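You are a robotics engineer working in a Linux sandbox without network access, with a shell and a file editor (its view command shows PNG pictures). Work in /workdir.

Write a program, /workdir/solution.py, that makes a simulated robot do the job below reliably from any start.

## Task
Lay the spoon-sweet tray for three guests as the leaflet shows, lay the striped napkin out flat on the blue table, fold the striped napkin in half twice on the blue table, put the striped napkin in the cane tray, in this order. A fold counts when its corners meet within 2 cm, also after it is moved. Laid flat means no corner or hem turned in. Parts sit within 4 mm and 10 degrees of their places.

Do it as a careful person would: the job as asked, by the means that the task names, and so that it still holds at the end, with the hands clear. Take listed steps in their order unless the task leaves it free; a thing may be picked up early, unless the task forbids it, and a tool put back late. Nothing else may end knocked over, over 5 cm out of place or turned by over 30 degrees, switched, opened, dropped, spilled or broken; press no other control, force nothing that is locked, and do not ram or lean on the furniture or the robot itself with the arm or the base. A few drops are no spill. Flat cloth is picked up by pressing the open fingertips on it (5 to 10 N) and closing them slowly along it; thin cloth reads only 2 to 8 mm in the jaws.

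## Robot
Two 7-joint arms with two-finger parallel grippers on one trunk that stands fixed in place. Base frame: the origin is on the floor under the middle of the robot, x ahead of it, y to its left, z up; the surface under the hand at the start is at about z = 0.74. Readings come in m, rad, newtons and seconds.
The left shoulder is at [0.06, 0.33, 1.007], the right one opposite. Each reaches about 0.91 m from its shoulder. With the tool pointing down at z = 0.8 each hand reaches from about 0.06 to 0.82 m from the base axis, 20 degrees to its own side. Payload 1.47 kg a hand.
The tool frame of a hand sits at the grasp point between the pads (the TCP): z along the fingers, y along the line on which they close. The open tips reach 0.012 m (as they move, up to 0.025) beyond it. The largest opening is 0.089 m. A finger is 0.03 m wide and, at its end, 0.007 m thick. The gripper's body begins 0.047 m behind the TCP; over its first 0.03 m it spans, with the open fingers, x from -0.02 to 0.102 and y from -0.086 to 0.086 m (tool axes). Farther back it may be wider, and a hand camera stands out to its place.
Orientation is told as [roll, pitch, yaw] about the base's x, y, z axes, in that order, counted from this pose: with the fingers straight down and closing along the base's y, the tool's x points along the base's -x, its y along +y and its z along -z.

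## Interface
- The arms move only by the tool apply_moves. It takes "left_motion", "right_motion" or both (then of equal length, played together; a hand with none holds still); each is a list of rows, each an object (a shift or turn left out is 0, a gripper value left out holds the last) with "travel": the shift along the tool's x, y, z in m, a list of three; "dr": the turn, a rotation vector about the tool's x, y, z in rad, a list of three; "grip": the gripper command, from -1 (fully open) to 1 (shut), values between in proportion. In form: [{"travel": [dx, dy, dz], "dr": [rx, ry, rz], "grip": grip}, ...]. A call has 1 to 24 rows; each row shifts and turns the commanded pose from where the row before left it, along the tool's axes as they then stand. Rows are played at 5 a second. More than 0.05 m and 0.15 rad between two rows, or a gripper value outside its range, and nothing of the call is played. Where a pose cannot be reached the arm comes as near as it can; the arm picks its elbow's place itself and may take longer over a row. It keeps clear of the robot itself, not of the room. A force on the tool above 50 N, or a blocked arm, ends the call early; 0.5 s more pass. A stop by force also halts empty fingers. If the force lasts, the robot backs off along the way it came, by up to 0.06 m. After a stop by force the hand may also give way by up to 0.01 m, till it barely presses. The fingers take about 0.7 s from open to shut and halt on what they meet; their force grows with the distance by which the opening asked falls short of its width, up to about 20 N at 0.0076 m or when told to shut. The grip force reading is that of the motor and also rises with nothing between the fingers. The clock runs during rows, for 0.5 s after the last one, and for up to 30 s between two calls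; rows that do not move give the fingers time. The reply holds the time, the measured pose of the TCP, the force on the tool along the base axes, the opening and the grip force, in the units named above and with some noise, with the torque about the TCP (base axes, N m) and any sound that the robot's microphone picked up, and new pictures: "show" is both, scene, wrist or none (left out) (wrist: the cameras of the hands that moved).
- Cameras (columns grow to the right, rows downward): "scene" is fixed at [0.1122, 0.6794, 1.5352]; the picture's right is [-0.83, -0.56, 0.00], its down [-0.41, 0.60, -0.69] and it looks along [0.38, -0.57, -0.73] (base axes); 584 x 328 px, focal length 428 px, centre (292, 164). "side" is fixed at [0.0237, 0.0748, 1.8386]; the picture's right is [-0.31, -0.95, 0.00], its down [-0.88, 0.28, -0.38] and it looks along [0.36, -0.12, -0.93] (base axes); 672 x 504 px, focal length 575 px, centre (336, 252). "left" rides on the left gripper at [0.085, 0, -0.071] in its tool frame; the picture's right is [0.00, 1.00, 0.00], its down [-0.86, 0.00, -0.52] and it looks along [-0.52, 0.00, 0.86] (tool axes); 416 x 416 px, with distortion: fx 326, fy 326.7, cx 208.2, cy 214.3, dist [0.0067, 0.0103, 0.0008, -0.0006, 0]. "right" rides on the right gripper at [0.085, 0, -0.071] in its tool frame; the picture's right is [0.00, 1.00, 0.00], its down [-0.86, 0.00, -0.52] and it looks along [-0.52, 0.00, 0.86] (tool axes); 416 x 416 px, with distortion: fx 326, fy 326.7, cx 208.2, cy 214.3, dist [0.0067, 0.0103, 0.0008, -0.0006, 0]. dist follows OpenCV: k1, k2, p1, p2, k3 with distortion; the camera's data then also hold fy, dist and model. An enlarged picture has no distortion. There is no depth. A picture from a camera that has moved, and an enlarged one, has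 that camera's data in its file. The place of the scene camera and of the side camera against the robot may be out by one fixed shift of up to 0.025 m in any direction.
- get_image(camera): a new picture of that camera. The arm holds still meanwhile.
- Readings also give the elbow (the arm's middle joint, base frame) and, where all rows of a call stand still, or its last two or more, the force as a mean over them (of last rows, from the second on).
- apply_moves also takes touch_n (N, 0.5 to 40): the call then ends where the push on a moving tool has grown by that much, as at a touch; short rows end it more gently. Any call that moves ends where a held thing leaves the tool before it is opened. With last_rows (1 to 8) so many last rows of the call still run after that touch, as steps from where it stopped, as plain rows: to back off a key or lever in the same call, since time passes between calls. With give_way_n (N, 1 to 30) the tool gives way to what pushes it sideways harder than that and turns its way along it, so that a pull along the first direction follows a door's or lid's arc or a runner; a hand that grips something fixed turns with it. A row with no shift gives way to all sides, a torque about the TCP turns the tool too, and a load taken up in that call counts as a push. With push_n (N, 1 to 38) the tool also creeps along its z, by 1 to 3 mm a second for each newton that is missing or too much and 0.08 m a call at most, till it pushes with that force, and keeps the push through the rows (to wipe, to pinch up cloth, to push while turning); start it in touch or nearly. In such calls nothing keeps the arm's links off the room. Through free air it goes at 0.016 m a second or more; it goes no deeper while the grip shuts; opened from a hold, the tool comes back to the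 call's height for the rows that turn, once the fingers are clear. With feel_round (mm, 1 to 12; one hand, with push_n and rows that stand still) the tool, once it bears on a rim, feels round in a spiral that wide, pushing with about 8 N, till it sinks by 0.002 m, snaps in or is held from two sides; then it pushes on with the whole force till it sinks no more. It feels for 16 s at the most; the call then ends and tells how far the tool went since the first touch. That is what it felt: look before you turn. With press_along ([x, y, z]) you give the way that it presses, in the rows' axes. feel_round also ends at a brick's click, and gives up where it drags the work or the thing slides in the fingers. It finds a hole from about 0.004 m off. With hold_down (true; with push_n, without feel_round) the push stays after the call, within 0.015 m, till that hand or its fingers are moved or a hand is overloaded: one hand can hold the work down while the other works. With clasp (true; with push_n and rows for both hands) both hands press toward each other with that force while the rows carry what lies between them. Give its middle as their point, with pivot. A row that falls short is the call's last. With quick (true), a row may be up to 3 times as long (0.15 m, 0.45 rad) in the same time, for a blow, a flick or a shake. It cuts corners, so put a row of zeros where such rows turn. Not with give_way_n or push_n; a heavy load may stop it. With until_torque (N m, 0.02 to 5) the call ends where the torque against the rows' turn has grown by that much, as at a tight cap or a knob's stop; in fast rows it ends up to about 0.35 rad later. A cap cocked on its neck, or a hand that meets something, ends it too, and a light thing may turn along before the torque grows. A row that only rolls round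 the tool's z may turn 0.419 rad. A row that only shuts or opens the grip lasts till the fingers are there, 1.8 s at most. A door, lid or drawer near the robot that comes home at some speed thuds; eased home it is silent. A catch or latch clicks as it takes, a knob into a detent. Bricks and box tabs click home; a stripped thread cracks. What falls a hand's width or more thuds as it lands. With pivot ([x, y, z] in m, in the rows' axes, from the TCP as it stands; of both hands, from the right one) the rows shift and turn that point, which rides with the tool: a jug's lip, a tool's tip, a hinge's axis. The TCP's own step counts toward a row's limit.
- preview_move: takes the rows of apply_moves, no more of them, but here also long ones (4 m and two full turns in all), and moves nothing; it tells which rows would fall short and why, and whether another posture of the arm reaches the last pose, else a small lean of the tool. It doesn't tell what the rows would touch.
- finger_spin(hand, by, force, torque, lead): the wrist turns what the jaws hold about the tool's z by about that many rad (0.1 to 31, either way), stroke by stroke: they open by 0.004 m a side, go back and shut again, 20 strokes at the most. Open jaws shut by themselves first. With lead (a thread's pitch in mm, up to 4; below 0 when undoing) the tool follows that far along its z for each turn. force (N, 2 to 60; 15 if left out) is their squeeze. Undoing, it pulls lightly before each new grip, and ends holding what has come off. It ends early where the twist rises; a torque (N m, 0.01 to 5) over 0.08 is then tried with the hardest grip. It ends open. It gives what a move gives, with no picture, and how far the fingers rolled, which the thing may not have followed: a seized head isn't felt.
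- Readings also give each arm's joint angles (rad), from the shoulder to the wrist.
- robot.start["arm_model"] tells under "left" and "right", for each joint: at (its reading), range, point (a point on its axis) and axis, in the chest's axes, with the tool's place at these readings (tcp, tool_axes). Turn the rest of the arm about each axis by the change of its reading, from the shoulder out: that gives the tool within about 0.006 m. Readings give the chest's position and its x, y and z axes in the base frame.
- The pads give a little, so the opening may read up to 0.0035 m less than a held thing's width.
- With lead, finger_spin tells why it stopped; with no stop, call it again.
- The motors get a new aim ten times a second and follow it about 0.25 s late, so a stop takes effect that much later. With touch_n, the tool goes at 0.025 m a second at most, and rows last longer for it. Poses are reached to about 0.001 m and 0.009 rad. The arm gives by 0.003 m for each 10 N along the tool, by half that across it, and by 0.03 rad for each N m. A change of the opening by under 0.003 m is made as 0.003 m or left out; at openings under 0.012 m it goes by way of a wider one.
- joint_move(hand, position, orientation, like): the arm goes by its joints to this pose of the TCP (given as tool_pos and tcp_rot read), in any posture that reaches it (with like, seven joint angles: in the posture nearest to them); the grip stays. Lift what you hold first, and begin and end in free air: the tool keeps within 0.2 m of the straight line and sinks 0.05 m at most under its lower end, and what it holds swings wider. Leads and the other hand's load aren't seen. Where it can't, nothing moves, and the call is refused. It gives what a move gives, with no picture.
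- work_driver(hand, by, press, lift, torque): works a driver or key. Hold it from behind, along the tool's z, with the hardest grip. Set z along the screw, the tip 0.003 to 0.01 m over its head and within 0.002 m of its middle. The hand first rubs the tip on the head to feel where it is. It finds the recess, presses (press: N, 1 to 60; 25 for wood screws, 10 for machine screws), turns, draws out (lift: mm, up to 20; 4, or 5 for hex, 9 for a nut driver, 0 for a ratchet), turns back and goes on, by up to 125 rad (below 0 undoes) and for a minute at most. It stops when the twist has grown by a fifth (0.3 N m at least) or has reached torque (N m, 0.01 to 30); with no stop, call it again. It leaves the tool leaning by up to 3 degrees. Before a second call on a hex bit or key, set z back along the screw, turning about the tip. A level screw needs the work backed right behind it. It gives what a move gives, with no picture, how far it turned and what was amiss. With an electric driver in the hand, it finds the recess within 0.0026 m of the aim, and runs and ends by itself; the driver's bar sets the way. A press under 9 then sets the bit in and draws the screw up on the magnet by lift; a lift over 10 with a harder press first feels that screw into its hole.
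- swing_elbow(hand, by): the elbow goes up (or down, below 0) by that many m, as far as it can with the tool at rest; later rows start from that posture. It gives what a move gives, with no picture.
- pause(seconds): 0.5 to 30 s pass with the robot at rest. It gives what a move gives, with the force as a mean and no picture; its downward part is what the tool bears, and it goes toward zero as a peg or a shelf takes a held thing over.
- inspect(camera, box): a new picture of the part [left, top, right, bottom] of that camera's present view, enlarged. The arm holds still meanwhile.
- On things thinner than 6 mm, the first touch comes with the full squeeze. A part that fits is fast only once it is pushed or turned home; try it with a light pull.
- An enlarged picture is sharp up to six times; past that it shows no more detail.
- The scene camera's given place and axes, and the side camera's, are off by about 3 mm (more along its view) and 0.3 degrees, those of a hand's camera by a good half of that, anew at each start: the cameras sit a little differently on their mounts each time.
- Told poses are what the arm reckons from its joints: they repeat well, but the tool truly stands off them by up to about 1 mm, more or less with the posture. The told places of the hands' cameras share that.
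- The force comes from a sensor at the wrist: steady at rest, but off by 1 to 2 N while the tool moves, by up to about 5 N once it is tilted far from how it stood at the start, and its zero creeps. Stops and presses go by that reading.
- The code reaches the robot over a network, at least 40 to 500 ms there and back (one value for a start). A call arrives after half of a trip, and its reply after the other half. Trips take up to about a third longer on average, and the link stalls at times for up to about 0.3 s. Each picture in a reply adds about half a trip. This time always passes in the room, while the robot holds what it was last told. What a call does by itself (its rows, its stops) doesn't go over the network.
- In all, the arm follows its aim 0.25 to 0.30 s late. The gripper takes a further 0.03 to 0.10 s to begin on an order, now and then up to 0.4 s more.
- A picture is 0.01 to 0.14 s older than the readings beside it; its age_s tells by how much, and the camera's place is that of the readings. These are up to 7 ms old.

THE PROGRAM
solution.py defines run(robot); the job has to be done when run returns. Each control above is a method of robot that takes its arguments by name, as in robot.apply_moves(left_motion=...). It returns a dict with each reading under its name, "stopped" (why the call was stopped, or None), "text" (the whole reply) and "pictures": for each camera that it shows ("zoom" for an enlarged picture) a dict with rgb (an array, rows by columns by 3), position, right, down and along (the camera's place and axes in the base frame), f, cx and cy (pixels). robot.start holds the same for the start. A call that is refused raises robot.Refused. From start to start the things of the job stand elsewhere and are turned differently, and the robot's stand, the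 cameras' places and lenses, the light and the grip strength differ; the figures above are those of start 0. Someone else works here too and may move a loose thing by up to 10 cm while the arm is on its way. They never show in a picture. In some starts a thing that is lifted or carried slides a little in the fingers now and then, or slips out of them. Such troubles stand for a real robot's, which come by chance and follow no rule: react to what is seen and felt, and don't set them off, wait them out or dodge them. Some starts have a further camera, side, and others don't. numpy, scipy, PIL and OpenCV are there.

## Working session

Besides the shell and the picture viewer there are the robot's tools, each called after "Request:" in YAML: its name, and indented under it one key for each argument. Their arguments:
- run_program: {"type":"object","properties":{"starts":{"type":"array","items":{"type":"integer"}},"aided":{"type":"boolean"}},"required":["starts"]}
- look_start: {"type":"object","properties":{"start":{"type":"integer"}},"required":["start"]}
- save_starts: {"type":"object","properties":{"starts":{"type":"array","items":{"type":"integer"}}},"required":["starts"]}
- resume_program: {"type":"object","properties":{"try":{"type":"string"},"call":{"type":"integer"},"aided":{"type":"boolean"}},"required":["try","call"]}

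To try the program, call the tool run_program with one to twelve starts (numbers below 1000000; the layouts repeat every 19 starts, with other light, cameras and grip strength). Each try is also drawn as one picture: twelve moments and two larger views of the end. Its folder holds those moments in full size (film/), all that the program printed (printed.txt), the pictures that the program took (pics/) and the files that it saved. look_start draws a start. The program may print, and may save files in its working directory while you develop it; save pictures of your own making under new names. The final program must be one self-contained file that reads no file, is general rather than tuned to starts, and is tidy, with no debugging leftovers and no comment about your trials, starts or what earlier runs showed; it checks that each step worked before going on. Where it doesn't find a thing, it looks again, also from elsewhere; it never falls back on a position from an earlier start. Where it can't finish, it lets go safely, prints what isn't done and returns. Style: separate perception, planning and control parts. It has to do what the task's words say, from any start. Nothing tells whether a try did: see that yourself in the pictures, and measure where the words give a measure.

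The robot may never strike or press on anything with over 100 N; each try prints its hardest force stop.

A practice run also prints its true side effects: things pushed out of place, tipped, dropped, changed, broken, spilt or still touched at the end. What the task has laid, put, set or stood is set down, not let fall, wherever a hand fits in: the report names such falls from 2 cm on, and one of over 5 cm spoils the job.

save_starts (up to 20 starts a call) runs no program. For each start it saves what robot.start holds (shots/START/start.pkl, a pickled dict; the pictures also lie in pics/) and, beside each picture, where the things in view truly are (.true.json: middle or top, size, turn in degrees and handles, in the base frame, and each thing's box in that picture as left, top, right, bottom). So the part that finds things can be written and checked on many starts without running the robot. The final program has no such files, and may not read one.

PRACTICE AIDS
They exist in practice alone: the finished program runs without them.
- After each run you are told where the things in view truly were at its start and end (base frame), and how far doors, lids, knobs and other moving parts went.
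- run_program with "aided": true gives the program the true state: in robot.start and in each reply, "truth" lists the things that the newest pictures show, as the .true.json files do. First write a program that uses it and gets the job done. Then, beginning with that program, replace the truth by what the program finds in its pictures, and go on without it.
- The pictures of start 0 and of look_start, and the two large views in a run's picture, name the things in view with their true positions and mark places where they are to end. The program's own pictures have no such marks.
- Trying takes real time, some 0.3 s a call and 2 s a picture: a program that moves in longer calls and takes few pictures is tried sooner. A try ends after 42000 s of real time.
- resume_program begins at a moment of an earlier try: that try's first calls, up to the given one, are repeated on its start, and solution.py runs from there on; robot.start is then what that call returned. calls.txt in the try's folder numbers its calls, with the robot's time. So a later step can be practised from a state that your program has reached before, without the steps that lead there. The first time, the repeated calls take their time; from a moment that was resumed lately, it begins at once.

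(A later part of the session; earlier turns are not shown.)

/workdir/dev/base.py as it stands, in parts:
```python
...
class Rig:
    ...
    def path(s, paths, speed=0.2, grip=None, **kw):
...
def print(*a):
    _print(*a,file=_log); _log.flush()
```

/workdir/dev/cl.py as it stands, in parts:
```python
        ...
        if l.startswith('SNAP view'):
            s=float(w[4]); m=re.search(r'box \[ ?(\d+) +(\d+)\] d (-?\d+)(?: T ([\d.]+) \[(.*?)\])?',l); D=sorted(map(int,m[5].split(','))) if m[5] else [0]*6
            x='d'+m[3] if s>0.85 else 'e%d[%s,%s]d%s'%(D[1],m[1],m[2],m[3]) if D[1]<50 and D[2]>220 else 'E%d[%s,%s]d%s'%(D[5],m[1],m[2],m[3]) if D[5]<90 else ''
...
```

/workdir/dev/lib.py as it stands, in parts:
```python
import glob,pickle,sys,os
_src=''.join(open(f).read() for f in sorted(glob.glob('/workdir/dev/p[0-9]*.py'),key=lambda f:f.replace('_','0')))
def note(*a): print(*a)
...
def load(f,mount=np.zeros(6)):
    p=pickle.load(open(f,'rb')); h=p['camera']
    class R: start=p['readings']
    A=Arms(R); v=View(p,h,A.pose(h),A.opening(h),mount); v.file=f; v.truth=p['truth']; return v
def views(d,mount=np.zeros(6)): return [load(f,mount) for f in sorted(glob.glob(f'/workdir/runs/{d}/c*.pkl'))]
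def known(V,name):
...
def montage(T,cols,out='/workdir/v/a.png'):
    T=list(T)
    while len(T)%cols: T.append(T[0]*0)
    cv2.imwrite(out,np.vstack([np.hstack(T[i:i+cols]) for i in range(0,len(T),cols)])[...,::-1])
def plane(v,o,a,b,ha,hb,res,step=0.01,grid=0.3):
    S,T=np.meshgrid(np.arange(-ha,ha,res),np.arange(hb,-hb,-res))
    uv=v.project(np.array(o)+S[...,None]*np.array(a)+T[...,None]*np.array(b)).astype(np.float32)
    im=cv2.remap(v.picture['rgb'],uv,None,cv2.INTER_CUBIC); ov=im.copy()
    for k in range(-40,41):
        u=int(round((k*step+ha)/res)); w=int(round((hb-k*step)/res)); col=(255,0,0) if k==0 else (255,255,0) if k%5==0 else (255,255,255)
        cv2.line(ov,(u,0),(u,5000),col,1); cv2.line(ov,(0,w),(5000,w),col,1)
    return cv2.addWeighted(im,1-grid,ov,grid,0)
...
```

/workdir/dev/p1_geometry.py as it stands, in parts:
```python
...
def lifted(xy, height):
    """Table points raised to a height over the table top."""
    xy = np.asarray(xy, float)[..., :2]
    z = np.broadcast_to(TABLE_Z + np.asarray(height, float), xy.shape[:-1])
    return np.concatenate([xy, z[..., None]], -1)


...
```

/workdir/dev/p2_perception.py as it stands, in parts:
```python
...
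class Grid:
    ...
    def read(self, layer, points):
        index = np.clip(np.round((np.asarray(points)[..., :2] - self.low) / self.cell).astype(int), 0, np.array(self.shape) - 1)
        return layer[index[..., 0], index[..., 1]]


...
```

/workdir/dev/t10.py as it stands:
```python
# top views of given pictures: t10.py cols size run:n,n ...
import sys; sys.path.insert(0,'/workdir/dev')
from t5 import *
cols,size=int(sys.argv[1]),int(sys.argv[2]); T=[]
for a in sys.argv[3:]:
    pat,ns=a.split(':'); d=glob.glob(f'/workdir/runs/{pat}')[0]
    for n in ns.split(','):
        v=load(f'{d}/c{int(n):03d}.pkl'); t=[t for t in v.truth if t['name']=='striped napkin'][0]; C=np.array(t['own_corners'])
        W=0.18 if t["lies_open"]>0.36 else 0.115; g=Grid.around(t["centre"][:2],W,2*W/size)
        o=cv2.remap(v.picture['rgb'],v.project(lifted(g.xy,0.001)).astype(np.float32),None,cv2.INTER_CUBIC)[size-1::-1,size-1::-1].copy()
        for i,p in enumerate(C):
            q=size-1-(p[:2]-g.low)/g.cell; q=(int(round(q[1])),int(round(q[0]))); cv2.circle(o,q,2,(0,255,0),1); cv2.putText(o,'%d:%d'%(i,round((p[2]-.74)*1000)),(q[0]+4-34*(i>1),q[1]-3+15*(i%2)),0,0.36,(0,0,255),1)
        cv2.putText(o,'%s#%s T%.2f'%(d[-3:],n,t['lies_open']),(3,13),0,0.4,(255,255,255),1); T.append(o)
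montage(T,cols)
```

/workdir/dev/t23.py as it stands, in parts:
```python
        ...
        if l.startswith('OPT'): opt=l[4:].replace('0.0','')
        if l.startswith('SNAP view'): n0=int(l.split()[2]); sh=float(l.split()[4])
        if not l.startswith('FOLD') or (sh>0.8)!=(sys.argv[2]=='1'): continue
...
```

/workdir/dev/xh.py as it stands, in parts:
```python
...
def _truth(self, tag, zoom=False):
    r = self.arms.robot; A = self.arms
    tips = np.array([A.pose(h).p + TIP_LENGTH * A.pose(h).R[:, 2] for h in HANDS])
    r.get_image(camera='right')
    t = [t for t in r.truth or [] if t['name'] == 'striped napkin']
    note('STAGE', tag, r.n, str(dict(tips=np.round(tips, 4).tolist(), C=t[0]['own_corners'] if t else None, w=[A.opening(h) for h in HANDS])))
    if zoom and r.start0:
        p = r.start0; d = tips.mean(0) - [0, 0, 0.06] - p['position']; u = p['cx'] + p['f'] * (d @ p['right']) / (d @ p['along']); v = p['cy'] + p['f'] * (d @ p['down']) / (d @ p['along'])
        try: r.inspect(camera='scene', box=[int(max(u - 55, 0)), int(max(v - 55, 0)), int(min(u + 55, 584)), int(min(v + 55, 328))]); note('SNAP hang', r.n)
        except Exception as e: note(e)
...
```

```bash
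cd /workdir; python3 dev/t28.py '034*' 1 | grep -v "^    H"; grep -A25 "PINCH l10.9" runs/034_start197/log.txt | cut -c1-200 | head -24
```

```text
195 ('0.036', '7') l2.0 r2.0
    0 s259 -137 -130    |  137 -130    | -138  136    |  138  137    |
    P      -139 -115  -0|  136 -115  -0| -140  121  -0|  138  122  -3| 
   L8      -139 -115   5|  136 -118   6| -138 -118   6|  138 -116   6| e3 3
    R e2 3 #383
195 ('0.04', '7') l2.0 r2.0
    0 s255 -133 -134    |  143 -134    | -133  129    |  130  133    |
    P      -134 -119  -1|  145 -118  -0| -133  115  -9|  133  114 -10| 
  L30      -128 -122   3|  147 -116   7| -130 -108   3|  137  -99   7| e15 19
    R e15 19 #516
196 ('0.04', '7') l4.3 r2.0
    0 s253 -129 -135    |  142 -139    | -132  138    |  139  137    |
    P      -132 -118  -5|  142 -124  -0| -135  123  -0|  138  119   3| 
   L8      -133  119   7|  142  119   4| -135  124   5|  135  122   2| e6 8
    R e6 8 #428
197 ('0.044', '7') l10.9 r2.0
    0 s259 -139 -135    |  124 -139    | -130  130    |  143  130    |
    P      -144 -115  -0|  125 -122  -2| -130  116  -8|  143  113  -0| 
  L30      -138  116   3|  126  120   7| -126  119  -5|  145  111   7| e14 21
    R e41 43 #632
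198 ('0.036', '7') l1.9 r1.9
    0 s258 -122 -137    |  147 -136    | -129  131    |  136  135    |
    P      -128 -119  -1|  143 -124  -0| -133  117  -2|  135  120  -0| 
   L8      -127  117   8|  144  113   8| -132  119   6|  135  123   6| e6 14
    R e6 14 #408
198 ('0.044', '7') l1.9 r1.9
    0 s257 -134 -135    |  140 -134    | -119  124    |  142  139    |
    P      -137 -119  -4|  135 -118  -0| -122  110 -12|  140  121  -0| 
   L8      -137  118   3|  137  113   6| -120  109  -8|  138  123   6| e10 22
    R e11 22 #613
199 ('0.044', '7') l2.0 r2.0
    0 s259 -140 -133    |  117 -121    | -130  137    |  141  135    |
    P      -146 -111  -4|  117 -103 -26| -136  116  -4|  139  120  -0| 
   L8      -137 -120   0|  119 -105 -22| -133 -118   6|  144 -118   6| e8 40
    R e8 40 #1043
199 ('0.04', '7') l2.0 r2.0
    0 s253 -131 -135    |  134 -137    | -129  129    |  134  127    |
    P      -136 -118  -0|  139 -120  -0| -134  118  -0|  136  114  -0| 
  L30      -133 -120   7|  139 -120   3| -134 -109   5|  136 -114   4| e7 11
    R e7 11 #1182
200 ('0.036', '7') l1.9 r2.2
    0 s259 -133 -136    |  141 -135    | -140  134    |  137  137    |
    P      -138 -118   0|  138 -121   0| -144  115   0|  134  121  -1| 
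  L30      -130 -117   6|  138 -119   7| -144 -117   4|  133 -120   7| e5 15
    R e6 15 #660
202 ('0.036', '7') l2.4 r2.4
    0 s254 -139 -134    |  134 -136    | -133  138    |  135  138    |
    P      -135 -121  -0|  138 -120  -2| -134  123  -0|  136  123  -0| 
  L30      -133  123   6|  142  119   6| -132  123   5|  136  122   1| e1 8
    R e1 8 #394
202 ('0.036', '7') l2.0 r2.0
    0 s253 -132 -128    |  137 -135    | -131  136    |  131  128    |
    P      -131 -114 -11|  141 -121  -0| -138  121  -7|  132  114  -0| 
   L8      -121   98   7|  139  118   7| -137  119  -7|  128  119   7| e11 30
    R e12 30 #582
203 ('0.04', '7') l2.0 r1.6
    0 s254 -134 -132    |  131 -132    | -140  139    |  132  135    |
    P      -139  -94  -0|  128 -117 -12| -144  120 -11|  130  120  -2| 
  L30      -140  -99   5|  120 -116 -12| -144 -118   7|  129 -116   7| e20 21
    R e17 20 #575
204 ('0.036', '7') l2.0 r2.0
    0 s258 -143 -135    |  133 -134    | -128  134    |  131  129    |
    P      -141 -122   0|  137 -118  -1| -131  121  -4|  138  116  -5| 
   L8      -138  118   7|  137  117   7| -129  121   2|  138  117   2| e5 10
    R e5 11 #391
205 ('0.04', '7') l3.5 r2.0
    0 s258 -135 -134    |  134 -119    | -134  140    |  134  141    |
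    P      -135 -120   1|  134 -100   1| -142  121   1|  135  126   1| 
  L30      -130 -125   7|  134  -97   7| -135 -123   7|  125  -53   7| e5 45
    R e4 44 #800
205 ('0.036', '7') l2.0 r2.0
    0 s261 -133 -137    |  136 -134    | -136  133    |  133  119    |
    P      -135 -120  -6|  136 -119  -8| -138  121  -4|  132  104 -10| 
  L30      -134 -120  -2|  136 -119  -3| -137 -119   7|  132  -99   7| e9 23
206 ('0.044', '7') l10.9 r1.9
    0 s255 -142 -135    |  120 -131    | -130  139    |  144  126    |
    P      -141 -119  -0|  124 -115  -9| -134  124  -0|  142  114  -2| 
   L8      -139  118   7|  131  112   5| -132  124   6|  143  111  -3| e10 14
    R e10 16 #432
PINCH l10.9 r2.0 0.0073 Style(opening=0.044, push=7, cover=1.0, inset=0.0, turn=0.0)
  #621 pic right _truth<_fold<fold_and_stow [[0.438,-0.308,0.741],[0.66,-0.241,0.749],[0.594,0.024,0.741],[0.37,-0.048,0.743]] 0.86
STAGE P 621 {'tips': [[0.4873, -0.0155, 0.7404], [0.5471, -0.2677, 0.7409]], 'C': [[0.438, -0.308, 0.741], [0.66, -0.241, 0.749], [0.594, 0.024, 0.741], [0.37, -0.048, 0.743]], 'w': [0.0109, 0.002]}
  #622 t1362/4077 trace<_fold<fold_and_stow L P(0.6697 -0.2165 h0.1395 y0.30 l0.44,-0.40) F[-0.9,0.5,-0.1] w0.0109 g21 R P(0.4321 -0.3041 h0.1479 y3.45 l-0.00,0.00) F[-1.1,0.7,0.3] w0.0020 g24
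  #623 pic right _truth<_fold<fold_and_stow [[0.423,-0.31,0.745],[0.44,-0.319,0.745],[0.688,-0.203,0.754],[0.667,-0.207,0.741]] 0.13
STAGE H 623 {'tips': [[0.68, -0.2259, 0.8588], [0.4321, -0.3041, 0.8629]], 'C': [[0.423, -0.31, 0.745], [0.44, -0.319, 0.745], [0.688, -0.203, 0.754], [0.667, -0.207, 0.741]], 'w': [0.0109, 0.002]}
  #624 t1366/4091 trace<_fold<fold_and_stow L P(0.6169 -0.0298 h0.0320 y0.30 l0.10,-0.33) F[-0.9,0.2,-0.1] w0.0109 g21 R P(0.3726 -0.1070 h0.0307 y3.45 l0.10,-0.33) F[-0.2,0.5,0.9] w0.0020 g24
  #625 pic right _truth<_fold<fold_and_stow [[0.401,-0.229,0.745],[0.413,-0.228,0.753],[0.669,-0.139,0.741],[0.654,-0.153,0.741]] 0.49
STAGE L30 625 {'tips': [[0.6194, -0.0378, 0.7485], [0.3752, -0.1152, 0.7472]], 'C': [[0.401, -0.229, 0.745], [0.413, -0.228, 0.753], [0.669, -0.139, 0.741], [0.654, -0.153, 0.741]], 'w': [0.0109, 0.00
  #626 t1372/4107 set_opening<release<_fold L P(0.6170 -0.0301 h0.0322 y0.30 l0.10,-0.33) F[-0.8,0.1,0.1] w0.0125 g2 R P(0.3726 -0.1075 h0.0307 y3.45 l0.10,-0.33) F[-0.1,0.5,0.7] w0.0144 g0
  #627 t1374/4113 release<_fold<fold_and_stow L P(0.6124 -0.0141 h0.1394 y0.30 l0.10,-0.33) F[-0.9,0.1,-0.3] w0.0125 g2 R P(0.3674 -0.0911 h0.1390 y3.45 l0.10,-0.33) F[-0.3,0.5,0.4] w0.0144 g0
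  #628 t1380/4133 travel<park<take_turn L P(0.3435 0.4595 h0.3103 y3.13 l0.03,-0.09) F[-0.9,-0.1,-0.1] w0.0152 g0
  #629 t1382/4137 travel<park<take_turn L P(0.2521 0.6216 h0.3586 y4.10 l0.00,-0.00) F[-0.8,-0.2,-0.1] w0.0152 g0
  #630 t1387/4140 unwind<park<take_turn L P(0.2517 0.6217 h0.3586 y4.10 l0.01,-0.00) F[-0.8,-0.4,0.1] w0.0152 g0
UNWIND left [-0.52, -0.466, -0.358, 2.077, -0.152, 1.506, 0.124]
  #631 t1390/4142 travel<view<fold_and_stow R P(0.5034 -0.1292 h0.3620 y3.56 l0.31,0.13) F[-1.2,0.3,0.2] w0.0889 g0
  #632 pic right look<view<fold_and_stow [[0.347,0.353,0.004],[0.353,0.389,0.022],[0.338,0.59,0.001],[0.387,0.415,0.021]] 0.29
  #633 t1391/4144 survey<view<fold_and_stow L P(0.2516 0.6218 h0.3596 y4.10 l0.00,-0.00) F[-1.0,-0.2,0.0] w0.0152 g0 R P(0.5029 -0.1293 h0.3595 y3.56 l0.31,0.13) F[-1.2,0.3,0.4] w0.0889 g0
  #634 t1394/4146 survey<view<fold_and_stow L P(0.3727 0.3189 h0.3719 y3.11 l0.36,-0.02) F[-1.4,0.1,0.0] w0.0889 g0 R P(0.3747 -0.4481 h0.3692 y2.79 l0.34,-0.12) F[-0.5,0.2,0.8] w0.0889 g0
  #635 t1395/4147 survey<view<fold_and_stow L P(0.3728 0.3207 h0.3714 y3.12 l0.36,-0.01) F[-1.2,-0.2,-0.1] w0.0889 g0
  #636 pic left look<survey<view [[0.347,0.353,0.004],[0.353,0.389,0.022],[0.338,0.59,0.001],[0.387,0.415,0.021]] 0.29
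  #637 t1398/4150 survey<view<fold_and_stow L P(0.3742 0.0861 h0.3703 y2.48 l0.28,-0.22) F[-1.2,-0.1,-0.1] w0.0889 g0
  #638 pic left look<survey<view [[0.347,0.353,0.004],[0.353,0.389,0.022],[0.338,0.59,0.001],[0.387,0.415,0.021]] 0.29
  #639 t1401/4152 survey<view<fold_and_stow L P(0.6126 0.0819 h0.3718 y2.72 l0.34,-0.15) F[-1.1,-0.2,-0.4] w0.0889 g0
```

```bash
cd /workdir; OMP_NUM_THREADS=1 python3 dev/t10.py 6 250 '034_start195:292,303,325,346,366,383' '034_start196:311,325,343,361,383,400' '034_start198:353,371,388,486,494,502' '034_start203:558,575,593,612,620,628' '034_start203:677,698,717,739,761,780' '034_start205:590,609,630,639,748,765'
```

```text
(no output)
```

View /workdir/v/a.png

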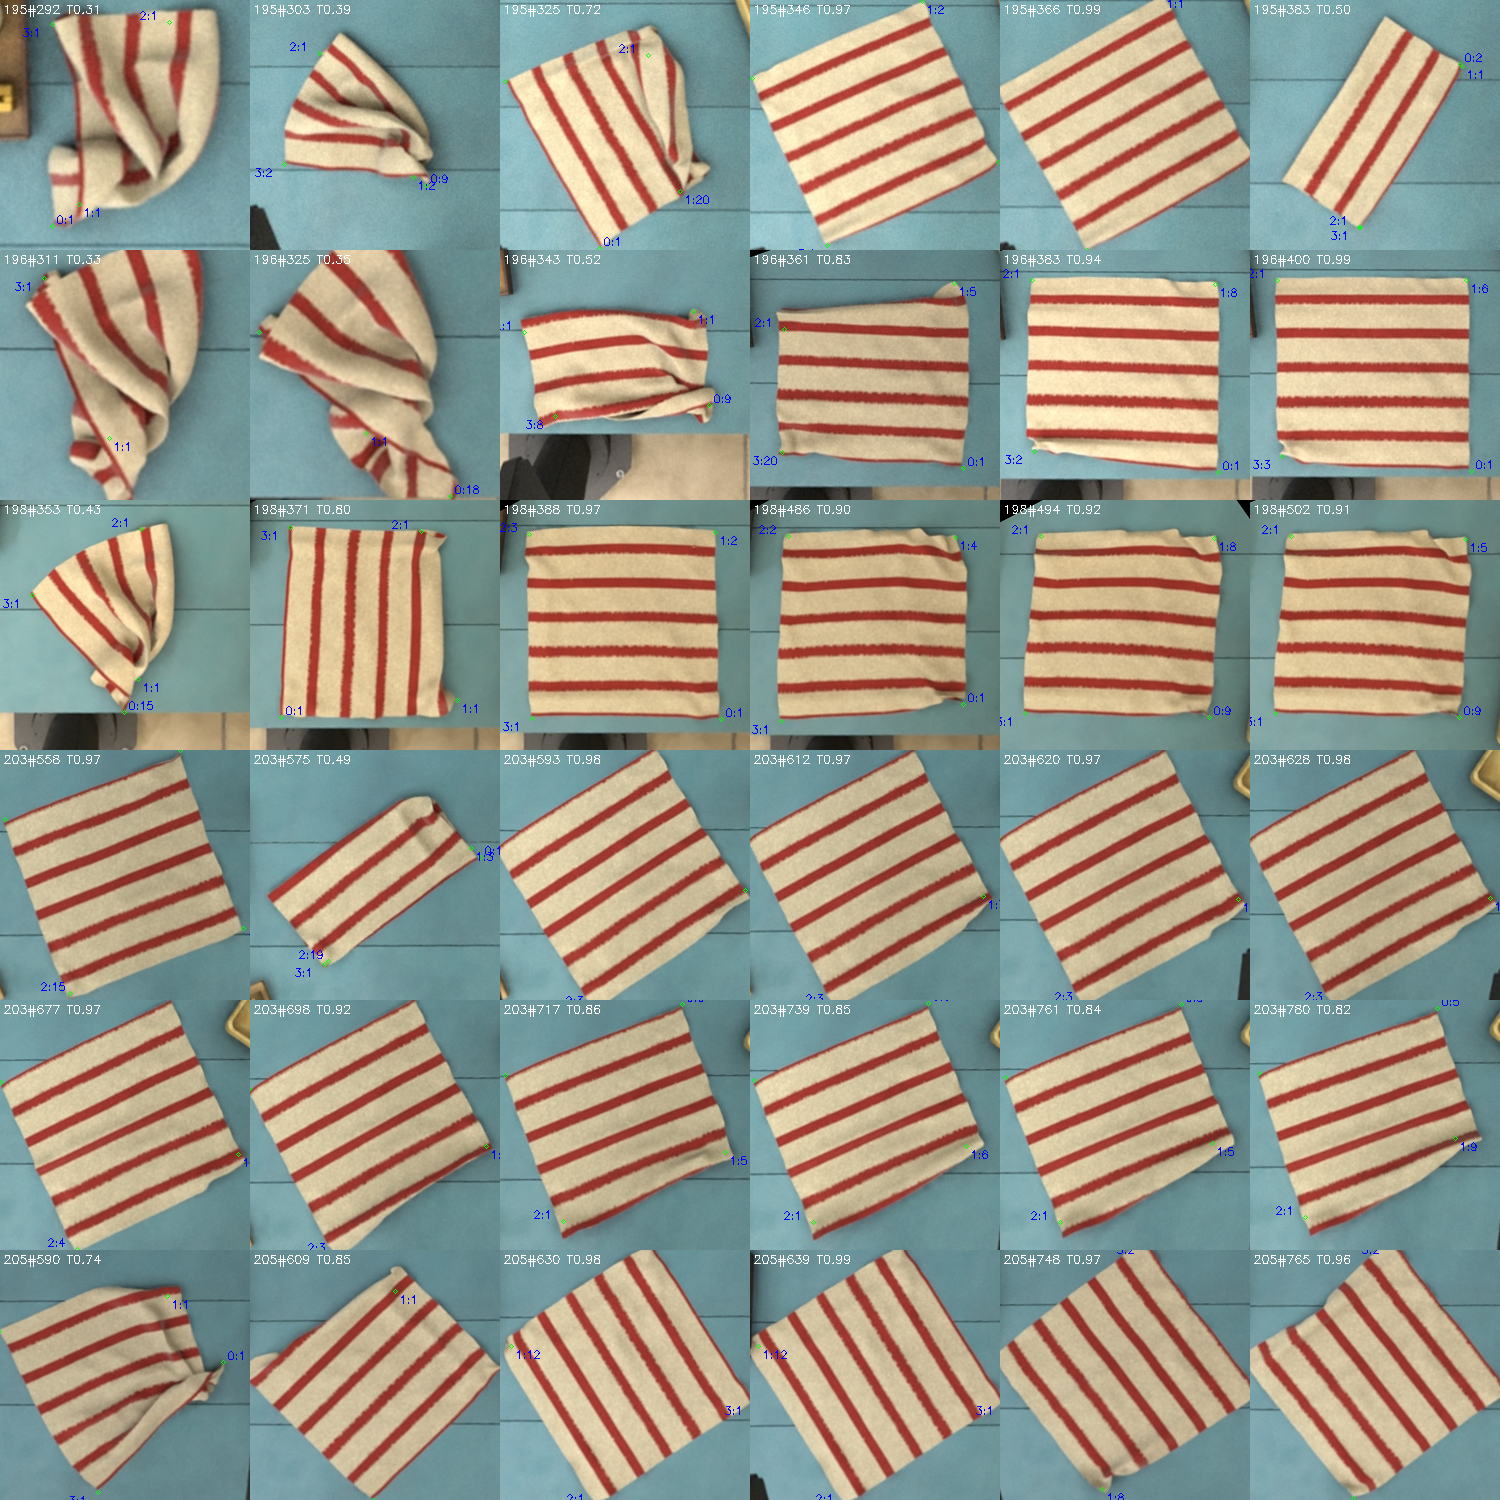

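```bash
cd /workdir; cat > dev/t29.py <<'E'
# before/after crops of wipes; up = the wipe's way
import sys,re; sys.path.insert(0,'/workdir/dev')
from lib import *
T=[]
for d in sorted(glob.glob('/workdir/runs/'+sys.argv[1])):
    last=None; pend=None; L=open(d+'/log.txt').read().split('\n')
    for i,l in enumerate(L):
        if l.startswith('SNAP view'):
            n=int(l.split()[2]); dd=re.search(r' d (-?\d+)',l)[1]
            if pend:
                xy,out=pend; pend=None
                for k,dk in (last,(n,dd)):
                    v=load(f'{d}/c{k:03d}.pkl'); t=[t for t in v.truth if t['name']=='striped napkin'][0]; C=np.array(t['own_corners']); c=C[np.linalg.norm(C[:,:2]-xy,axis=1).argmin()]
                    a=np.array([out[1],-out[0],0]); b=np.append(out,0); o=lifted(xy-0.025*out,0.002); res=0.00055
                    im=plane(v,o,a,b,0.04,0.044,res,grid=0)[:160,:145].copy(); q=(int(((c-o)@a+0.04)/res),int((0.044-(c-o)@b)/res)); cv2.circle(im,q,2,(0,255,0),-1)
                    cv2.putText(im,'%s#%d d%s z%d'%(d[-3:],k,dk,round((c[2]-.74)*1000)),(2,11),0,0.38,(0,0,120),1); T.append(im)
            last=(n,dd)
        if l.startswith('WIPE'):
            x=[float(a) for a in re.findall(r'-?\d+\.\d*(?:e-?\d+)?',l.replace('float64','').replace('float32',''))]; pend=np.array(x[:2]),np.array(x[2:4])
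montage(T,10)
E
OMP_NUM_THREADS=1 python3 dev/t29.py '03[34]*'; grep -B1 -A9 "^WIPE" runs/034_start205/log.txt | cut -c1-200 | head -14
```

```text
SNAP view 630 share 1.03 box [276 281] d 16 T 0.98 [252, 259, 270, 273, 385, 359] z [ 9 12  1  1]
WIPE right Flaw(xy=array([ 0.5908, -0.1087], dtype=float32), outward=array([0.2126, 0.9771]), depth=np.float64(0.015811388300841896)) 0.0032
  #631 t1046/1972 travel<come_over<wipe R P(0.5811 -0.1548 h0.1296 y2.92 l0.00,-0.00) F[-0.2,0.3,0.3] w0.0000 g23
  #632 pic right look<come_over<wipe [[0.738,-0.336,0.749],[0.589,-0.133,0.752],[0.361,-0.256,0.741],[0.508,-0.483,0.741]] 0.98
  #633 t1047/1975 come_over<wipe<flatten R P(0.5808 -0.1552 h0.0422 y2.92 l-0.00,0.00) F[-0.7,0.3,0.4] w0.0000 g23
  #634 t1049/1981 touch_down<work_jaws<wipe R P(0.5809 -0.1551 h0.0256 y2.92 l-0.00,0.00) F[0.1,0.4,1.1] w0.0000 g22 touch
  #635 t1052/1993 work_jaws<wipe<flatten R P(0.5860 -0.1305 h0.0237 y2.93 l-0.00,0.00) F[-0.5,-0.3,3.0] w0.0505 g0
  #636 t1053/1998 rise<wipe<flatten R P(0.5860 -0.1307 h0.0930 y2.93 l-0.00,-0.00) F[-0.1,0.4,0.6] w0.0505 g0
  #637 t1054/1998 travel<view<fold_and_stow R P(0.5858 -0.1304 h0.1524 y2.93 l-0.00,-0.00) F[0.1,0.2,0.3] w0.0505 g0
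  #638 t1057/2001 travel<view<fold_and_stow R P(0.5378 -0.2973 h0.3631 y3.21 l0.35,0.02) F[0.0,0.4,0.1] w0.0884 g0
  #639 pic right look<view<fold_and_stow [[0.745,-0.305,0.749],[0.596,-0.096,0.752],[0.368,-0.221,0.741],[0.515,-0.452,0.741]] 0.99
--
SNAP view 836 share 0.97 box [276 278] d 14 T 0.92 [267, 252, 256, 273, 378, 364] z [5 9 7 2]
WIPE right Flaw(xy=array([ 0.544 , -0.0966], dtype=float32), outward=array([0.1095, 0.994 ]), depth=np.float64(0.01414213562373095)) 0.0217
```

View /workdir/v/a.png

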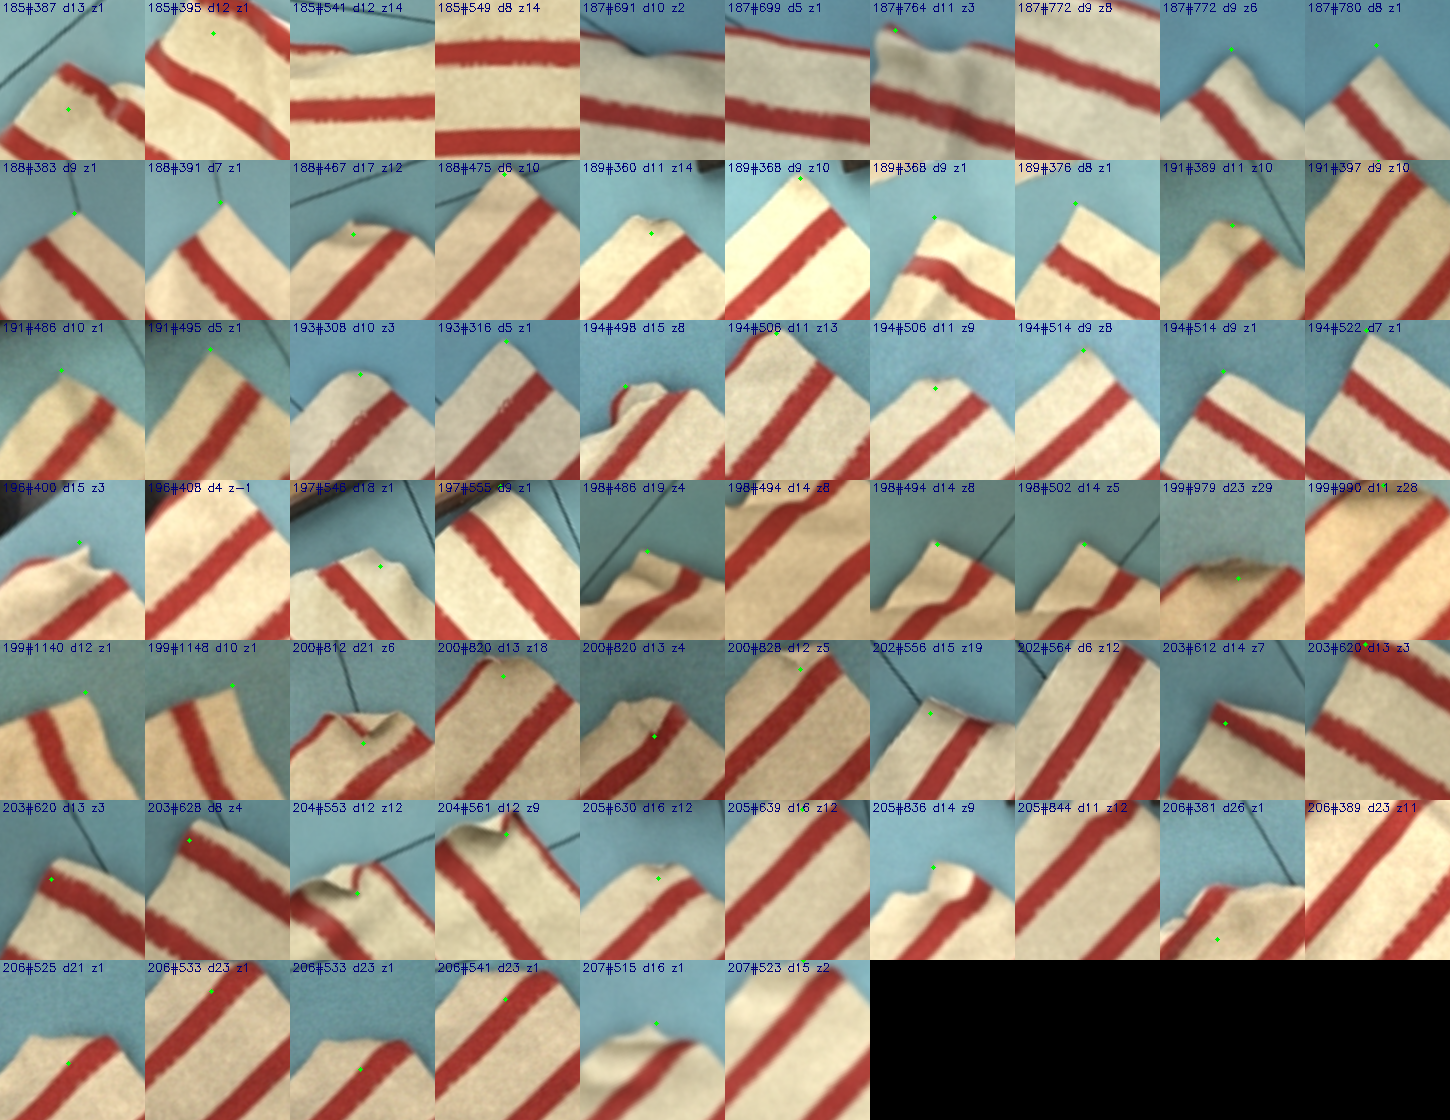

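```bash
cd /workdir/runs; for d in 032*; do grep -E "SNAP view|SMOOTH" $d/log.txt | awk -v d=$d '/SMOOTH/{f=1} /SNAP view/{ match($0,/ d -?[0-9]+/); x=substr($0,RSTART+3,RLENGTH-3); if (f) {printf "#%s:%s>%s ", $3, p, x}; f=0; p=x} END{print " " d}'; done; cd ..; python3 - <<'E'
import pickle,glob,re,numpy as np
# torque readings right after the fold pinches (hands pressing)
for d in sorted(glob.glob('runs/034*'))[:5]:
    for l in open(d+'/log.txt'):
        if l.startswith('STAGE P') or l.startswith('STAGE H'):
            r=pickle.load(open(f'{d}/c{int(l.split()[2]):03d}.pkl','rb'))['readings']; print(d[-3:],l[6],r['right_ft_force'],r['right_ft_torque'],r['right_tcp_rot'],r['right_tool_pos'][2])
E
```

```text
#373:8>16 #390:16>13 #404:13>4 #543:11>8 #652:18>44 #667:44>28 #684:28>27 #703:27>30  032_start172
#446:41>40 #479:22>19 #494:19>24 #508:24>14 #525:14>17 #542:17>30 #574:16>7  032_start173
#494:9>11 #509:11>8 #523:8>10 #538:10>12 #553:12>12  032_start174
#420:10>16 #435:16>14 #450:14>17 #465:17>49 #500:16>20 #517:20>40 #590:15>30 #605:30>43 #641:22>23 #656:23>20 #673:20>16 #741:27>16  032_start175
#417:8>14 #434:14>23 #449:23>45 #484:14>6  032_start176
#463:16>29 #478:29>61 #511:29>35 #547:14>17 #564:17>25 #579:25>36  032_start177
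#586:33>29 #723:40>30 #774:17>27 #789:27>89 #839:16>37  032_start178
#447:11>14 #464:14>16 #481:16>10 #498:10>4  032_start179
 032_start180
#610:14>21 #627:21>23 #643:23>9 #658:9>16 #672:16>14 #705:12>16 #722:16>23 #737:23>26 #751:26>18 #768:18>12 #802:10>24 #818:24>19 #833:19>36 #848:36>10  032_start181
#352:43>53 #686:32>39  032_start182
#457:21>9 #474:9>18 #491:18>19 #506:19>23 #518:23>16 #644:21>24 #661:24>21  032_start183
195 P [-1.3, -0.5, 7.6] [0.02, 0.06, 0.0] [-0.004, 0.004, 2.08] 0.7656
195 H [0.0, 0.0, -0.6] [0.01, 0.02, -0.03] [0.0, -0.007, 2.578] 0.8946
195 P [0.0, -1.4, 13.2] [0.06, -0.07, -0.01] [-0.004, -0.005, 0.996] 0.7665
195 H [0.2, 0.1, -0.5] [0.01, 0.03, -0.02] [0.003, -0.005, 1.499] 0.8987
195 H [-0.1, 0.0, -0.6] [0.02, 0.01, -0.01] [0.002, -0.004, 1.505] 0.8992
195 P [-1.4, -0.3, 8.3] [0.07, 0.08, 0.0] [-0.002, 0.003, 2.075] 0.7656
195 H [0.2, 0.1, -0.7] [0.02, 0.05, -0.02] [0.002, 0.0, 2.332] 0.8921
195 P [-0.4, 0.2, 11.9] [0.1, -0.05, -0.01] [0.005, -0.014, 0.714] 0.766
195 H [-0.1, -0.2, -0.5] [0.04, -0.02, -0.02] [-0.005, 0.002, 1.468] 0.8981
195 H [-0.1, -0.2, -0.5] [0.04, -0.01, -0.01] [0.002, -0.002, 1.464] 0.8987
196 P [0.4, -0.7, 7.5] [-0.01, 0.09, 0.01] [-0.002, 0.007, -3.109] 0.7656
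196 H [0.6, -0.2, 0.8] [0.03, 0.06, 0.03] [0.006, -0.003, 2.679] 0.8933
196 P [-0.6, 0.2, 13.6] [0.1, 0.05, -0.01] [-0.012, -0.005, 1.11] 0.7659
196 H [0.7, 2.7, 0.1] [0.03, 0.1, -0.04] [0.002, -0.002, 1.606] 0.8981
196 H [0.8, 2.4, 0.1] [0.11, 0.1, -0.02] [-0.005, -0.003, 1.574] 0.903
197 P [-1.8, 0.7, 7.3] [-0.06, -0.16, 0.0] [0.005, -0.002, -1.333] 0.7659
197 H [-1.1, 0.7, 0.3] [-0.09, -0.18, 0.01] [-0.002, -0.001, -2.836] 0.8879
198 P [-1.5, -0.2, 8.2] [-0.01, 0.04, -0.01] [0.002, 0.005, -3.114] 0.7662
198 H [0.0, 0.1, 0.1] [0.01, 0.0, -0.01] [-0.003, -0.004, -3.121] 0.8907
198 P [-1.9, -0.6, 18.5] [0.14, 0.09, 0.0] [-0.017, -0.007, 1.618] 0.7661
198 H [-0.5, 2.2, -0.1] [0.03, -0.06, -0.01] [0.005, 0.0, 1.608] 0.9014
198 H [-0.1, -0.1, -0.1] [0.01, -0.03, -0.01] [0.0, -0.004, 1.613] 0.901
198 P [-0.1, 0.5, 6.9] [-0.05, -0.02, -0.01] [-0.001, 0.007, 3.13] 0.7661
198 H [-0.6, -0.3, 0.1] [0.01, -0.12, -0.02] [-0.002, -0.007, 3.128] 0.8888
198 P [-1.4, -0.2, 11.8] [0.08, -0.02, 0.01] [-0.008, -0.009, 1.543] 0.7661
198 H [-0.2, 0.6, 0.3] [-0.02, -0.06, -0.01] [-0.004, 0.0, 1.567] 0.9004
198 H [-0.5, 0.1, 0.1] [-0.02, -0.1, 0.0] [0.002, -0.002, 1.543] 0.8953
199 P [-0.5, 0.5, 6.7] [0.06, -0.05, 0.01] [-0.002, 0.005, 2.093] 0.7659
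199 H [-0.6, 0.2, -0.2] [-0.03, -0.08, -0.03] [0.005, -0.003, 2.342] 0.8886
199 P [-0.7, 2.4, 11.8] [0.17, -0.08, 0.0] [-0.002, -0.009, 0.773] 0.7668
199 H [-0.3, 0.6, -1.2] [-0.09, -0.04, -0.03] [0.004, 0.002, 1.527] 0.8972
199 H [-0.3, 0.5, -0.7] [-0.07, -0.01, -0.01] [0.0, -0.003, 1.532] 0.8966
199 P [-0.5, 0.4, 7.0] [0.01, -0.04, 0.01] [-0.003, 0.002, 2.089] 0.7658
199 H [-0.5, 0.5, -0.7] [-0.06, -0.06, -0.02] [0.003, -0.003, 2.342] 0.8902
199 P [0.5, -0.6, 9.3] [0.01, -0.14, -0.02] [-0.007, -0.011, 0.756] 0.7663
199 H [0.0, 0.1, -0.7] [0.0, 0.01, -0.03] [0.0, 0.002, 1.246] 0.8959
199 H [-0.3, 0.0, -0.8] [0.03, -0.02, -0.01] [0.004, 0.006, 1.254] 0.8972
```

```bash
cd /workdir; wc -l dev/p*.py; ls dev | head -100
```

```text
  167 dev/p1_geometry.py
  435 dev/p2_perception.py
  140 dev/p2b_napkin.py
  154 dev/p3_planning.py
  339 dev/p3b_napkin.py
  207 dev/p4_control.py
  217 dev/p5_tray.py
  293 dev/p6_napkin.py
   12 dev/p9_run.py
    7 dev/pk.py
 1971 total
_var.py
base.py
build.py
cam.py
cl.py
cs.sh
debug.py
ed.py
flat.pk
layouts.pk
lib.py
m1.py
m2.py
m3.py
m4.py
m5.py
m6.py
m7.py
m8.py
maps.py
mk.sh
mock.py
mont.py
moves.py
n1.py
n2.py
n3.py
old
ortho.py
p1_geometry.py
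p2_perception.py
p2b_napkin.py
p3_planning.py
p3b_napkin.py
p4_control.py
p5_tray.py
p6_napkin.py
p9_run.py
pk.py
raw.py
snaps.py
state_157.pk
sum.sh
t1.py
t10.py
t11.py
t12.py
t13.py
t14.py
t15.py
t16.py
t17.py
t18.py
t19.py
t2.py
t20.py
t21.py
t22.py
t22b.py
t23.py
t24.py
t25.py
t26.py
t27.py
t28.py
t29.py
t3.py
t4.py
t5.py
t6.py
t7.py
t8.py
t9.py
tickets
x_measure.py
x_survey.py
xa.py
xb.py
xc.py
xd.py
xe.py
xf.py
xg.py
xh.py
xlib.py
xlib2.py
```

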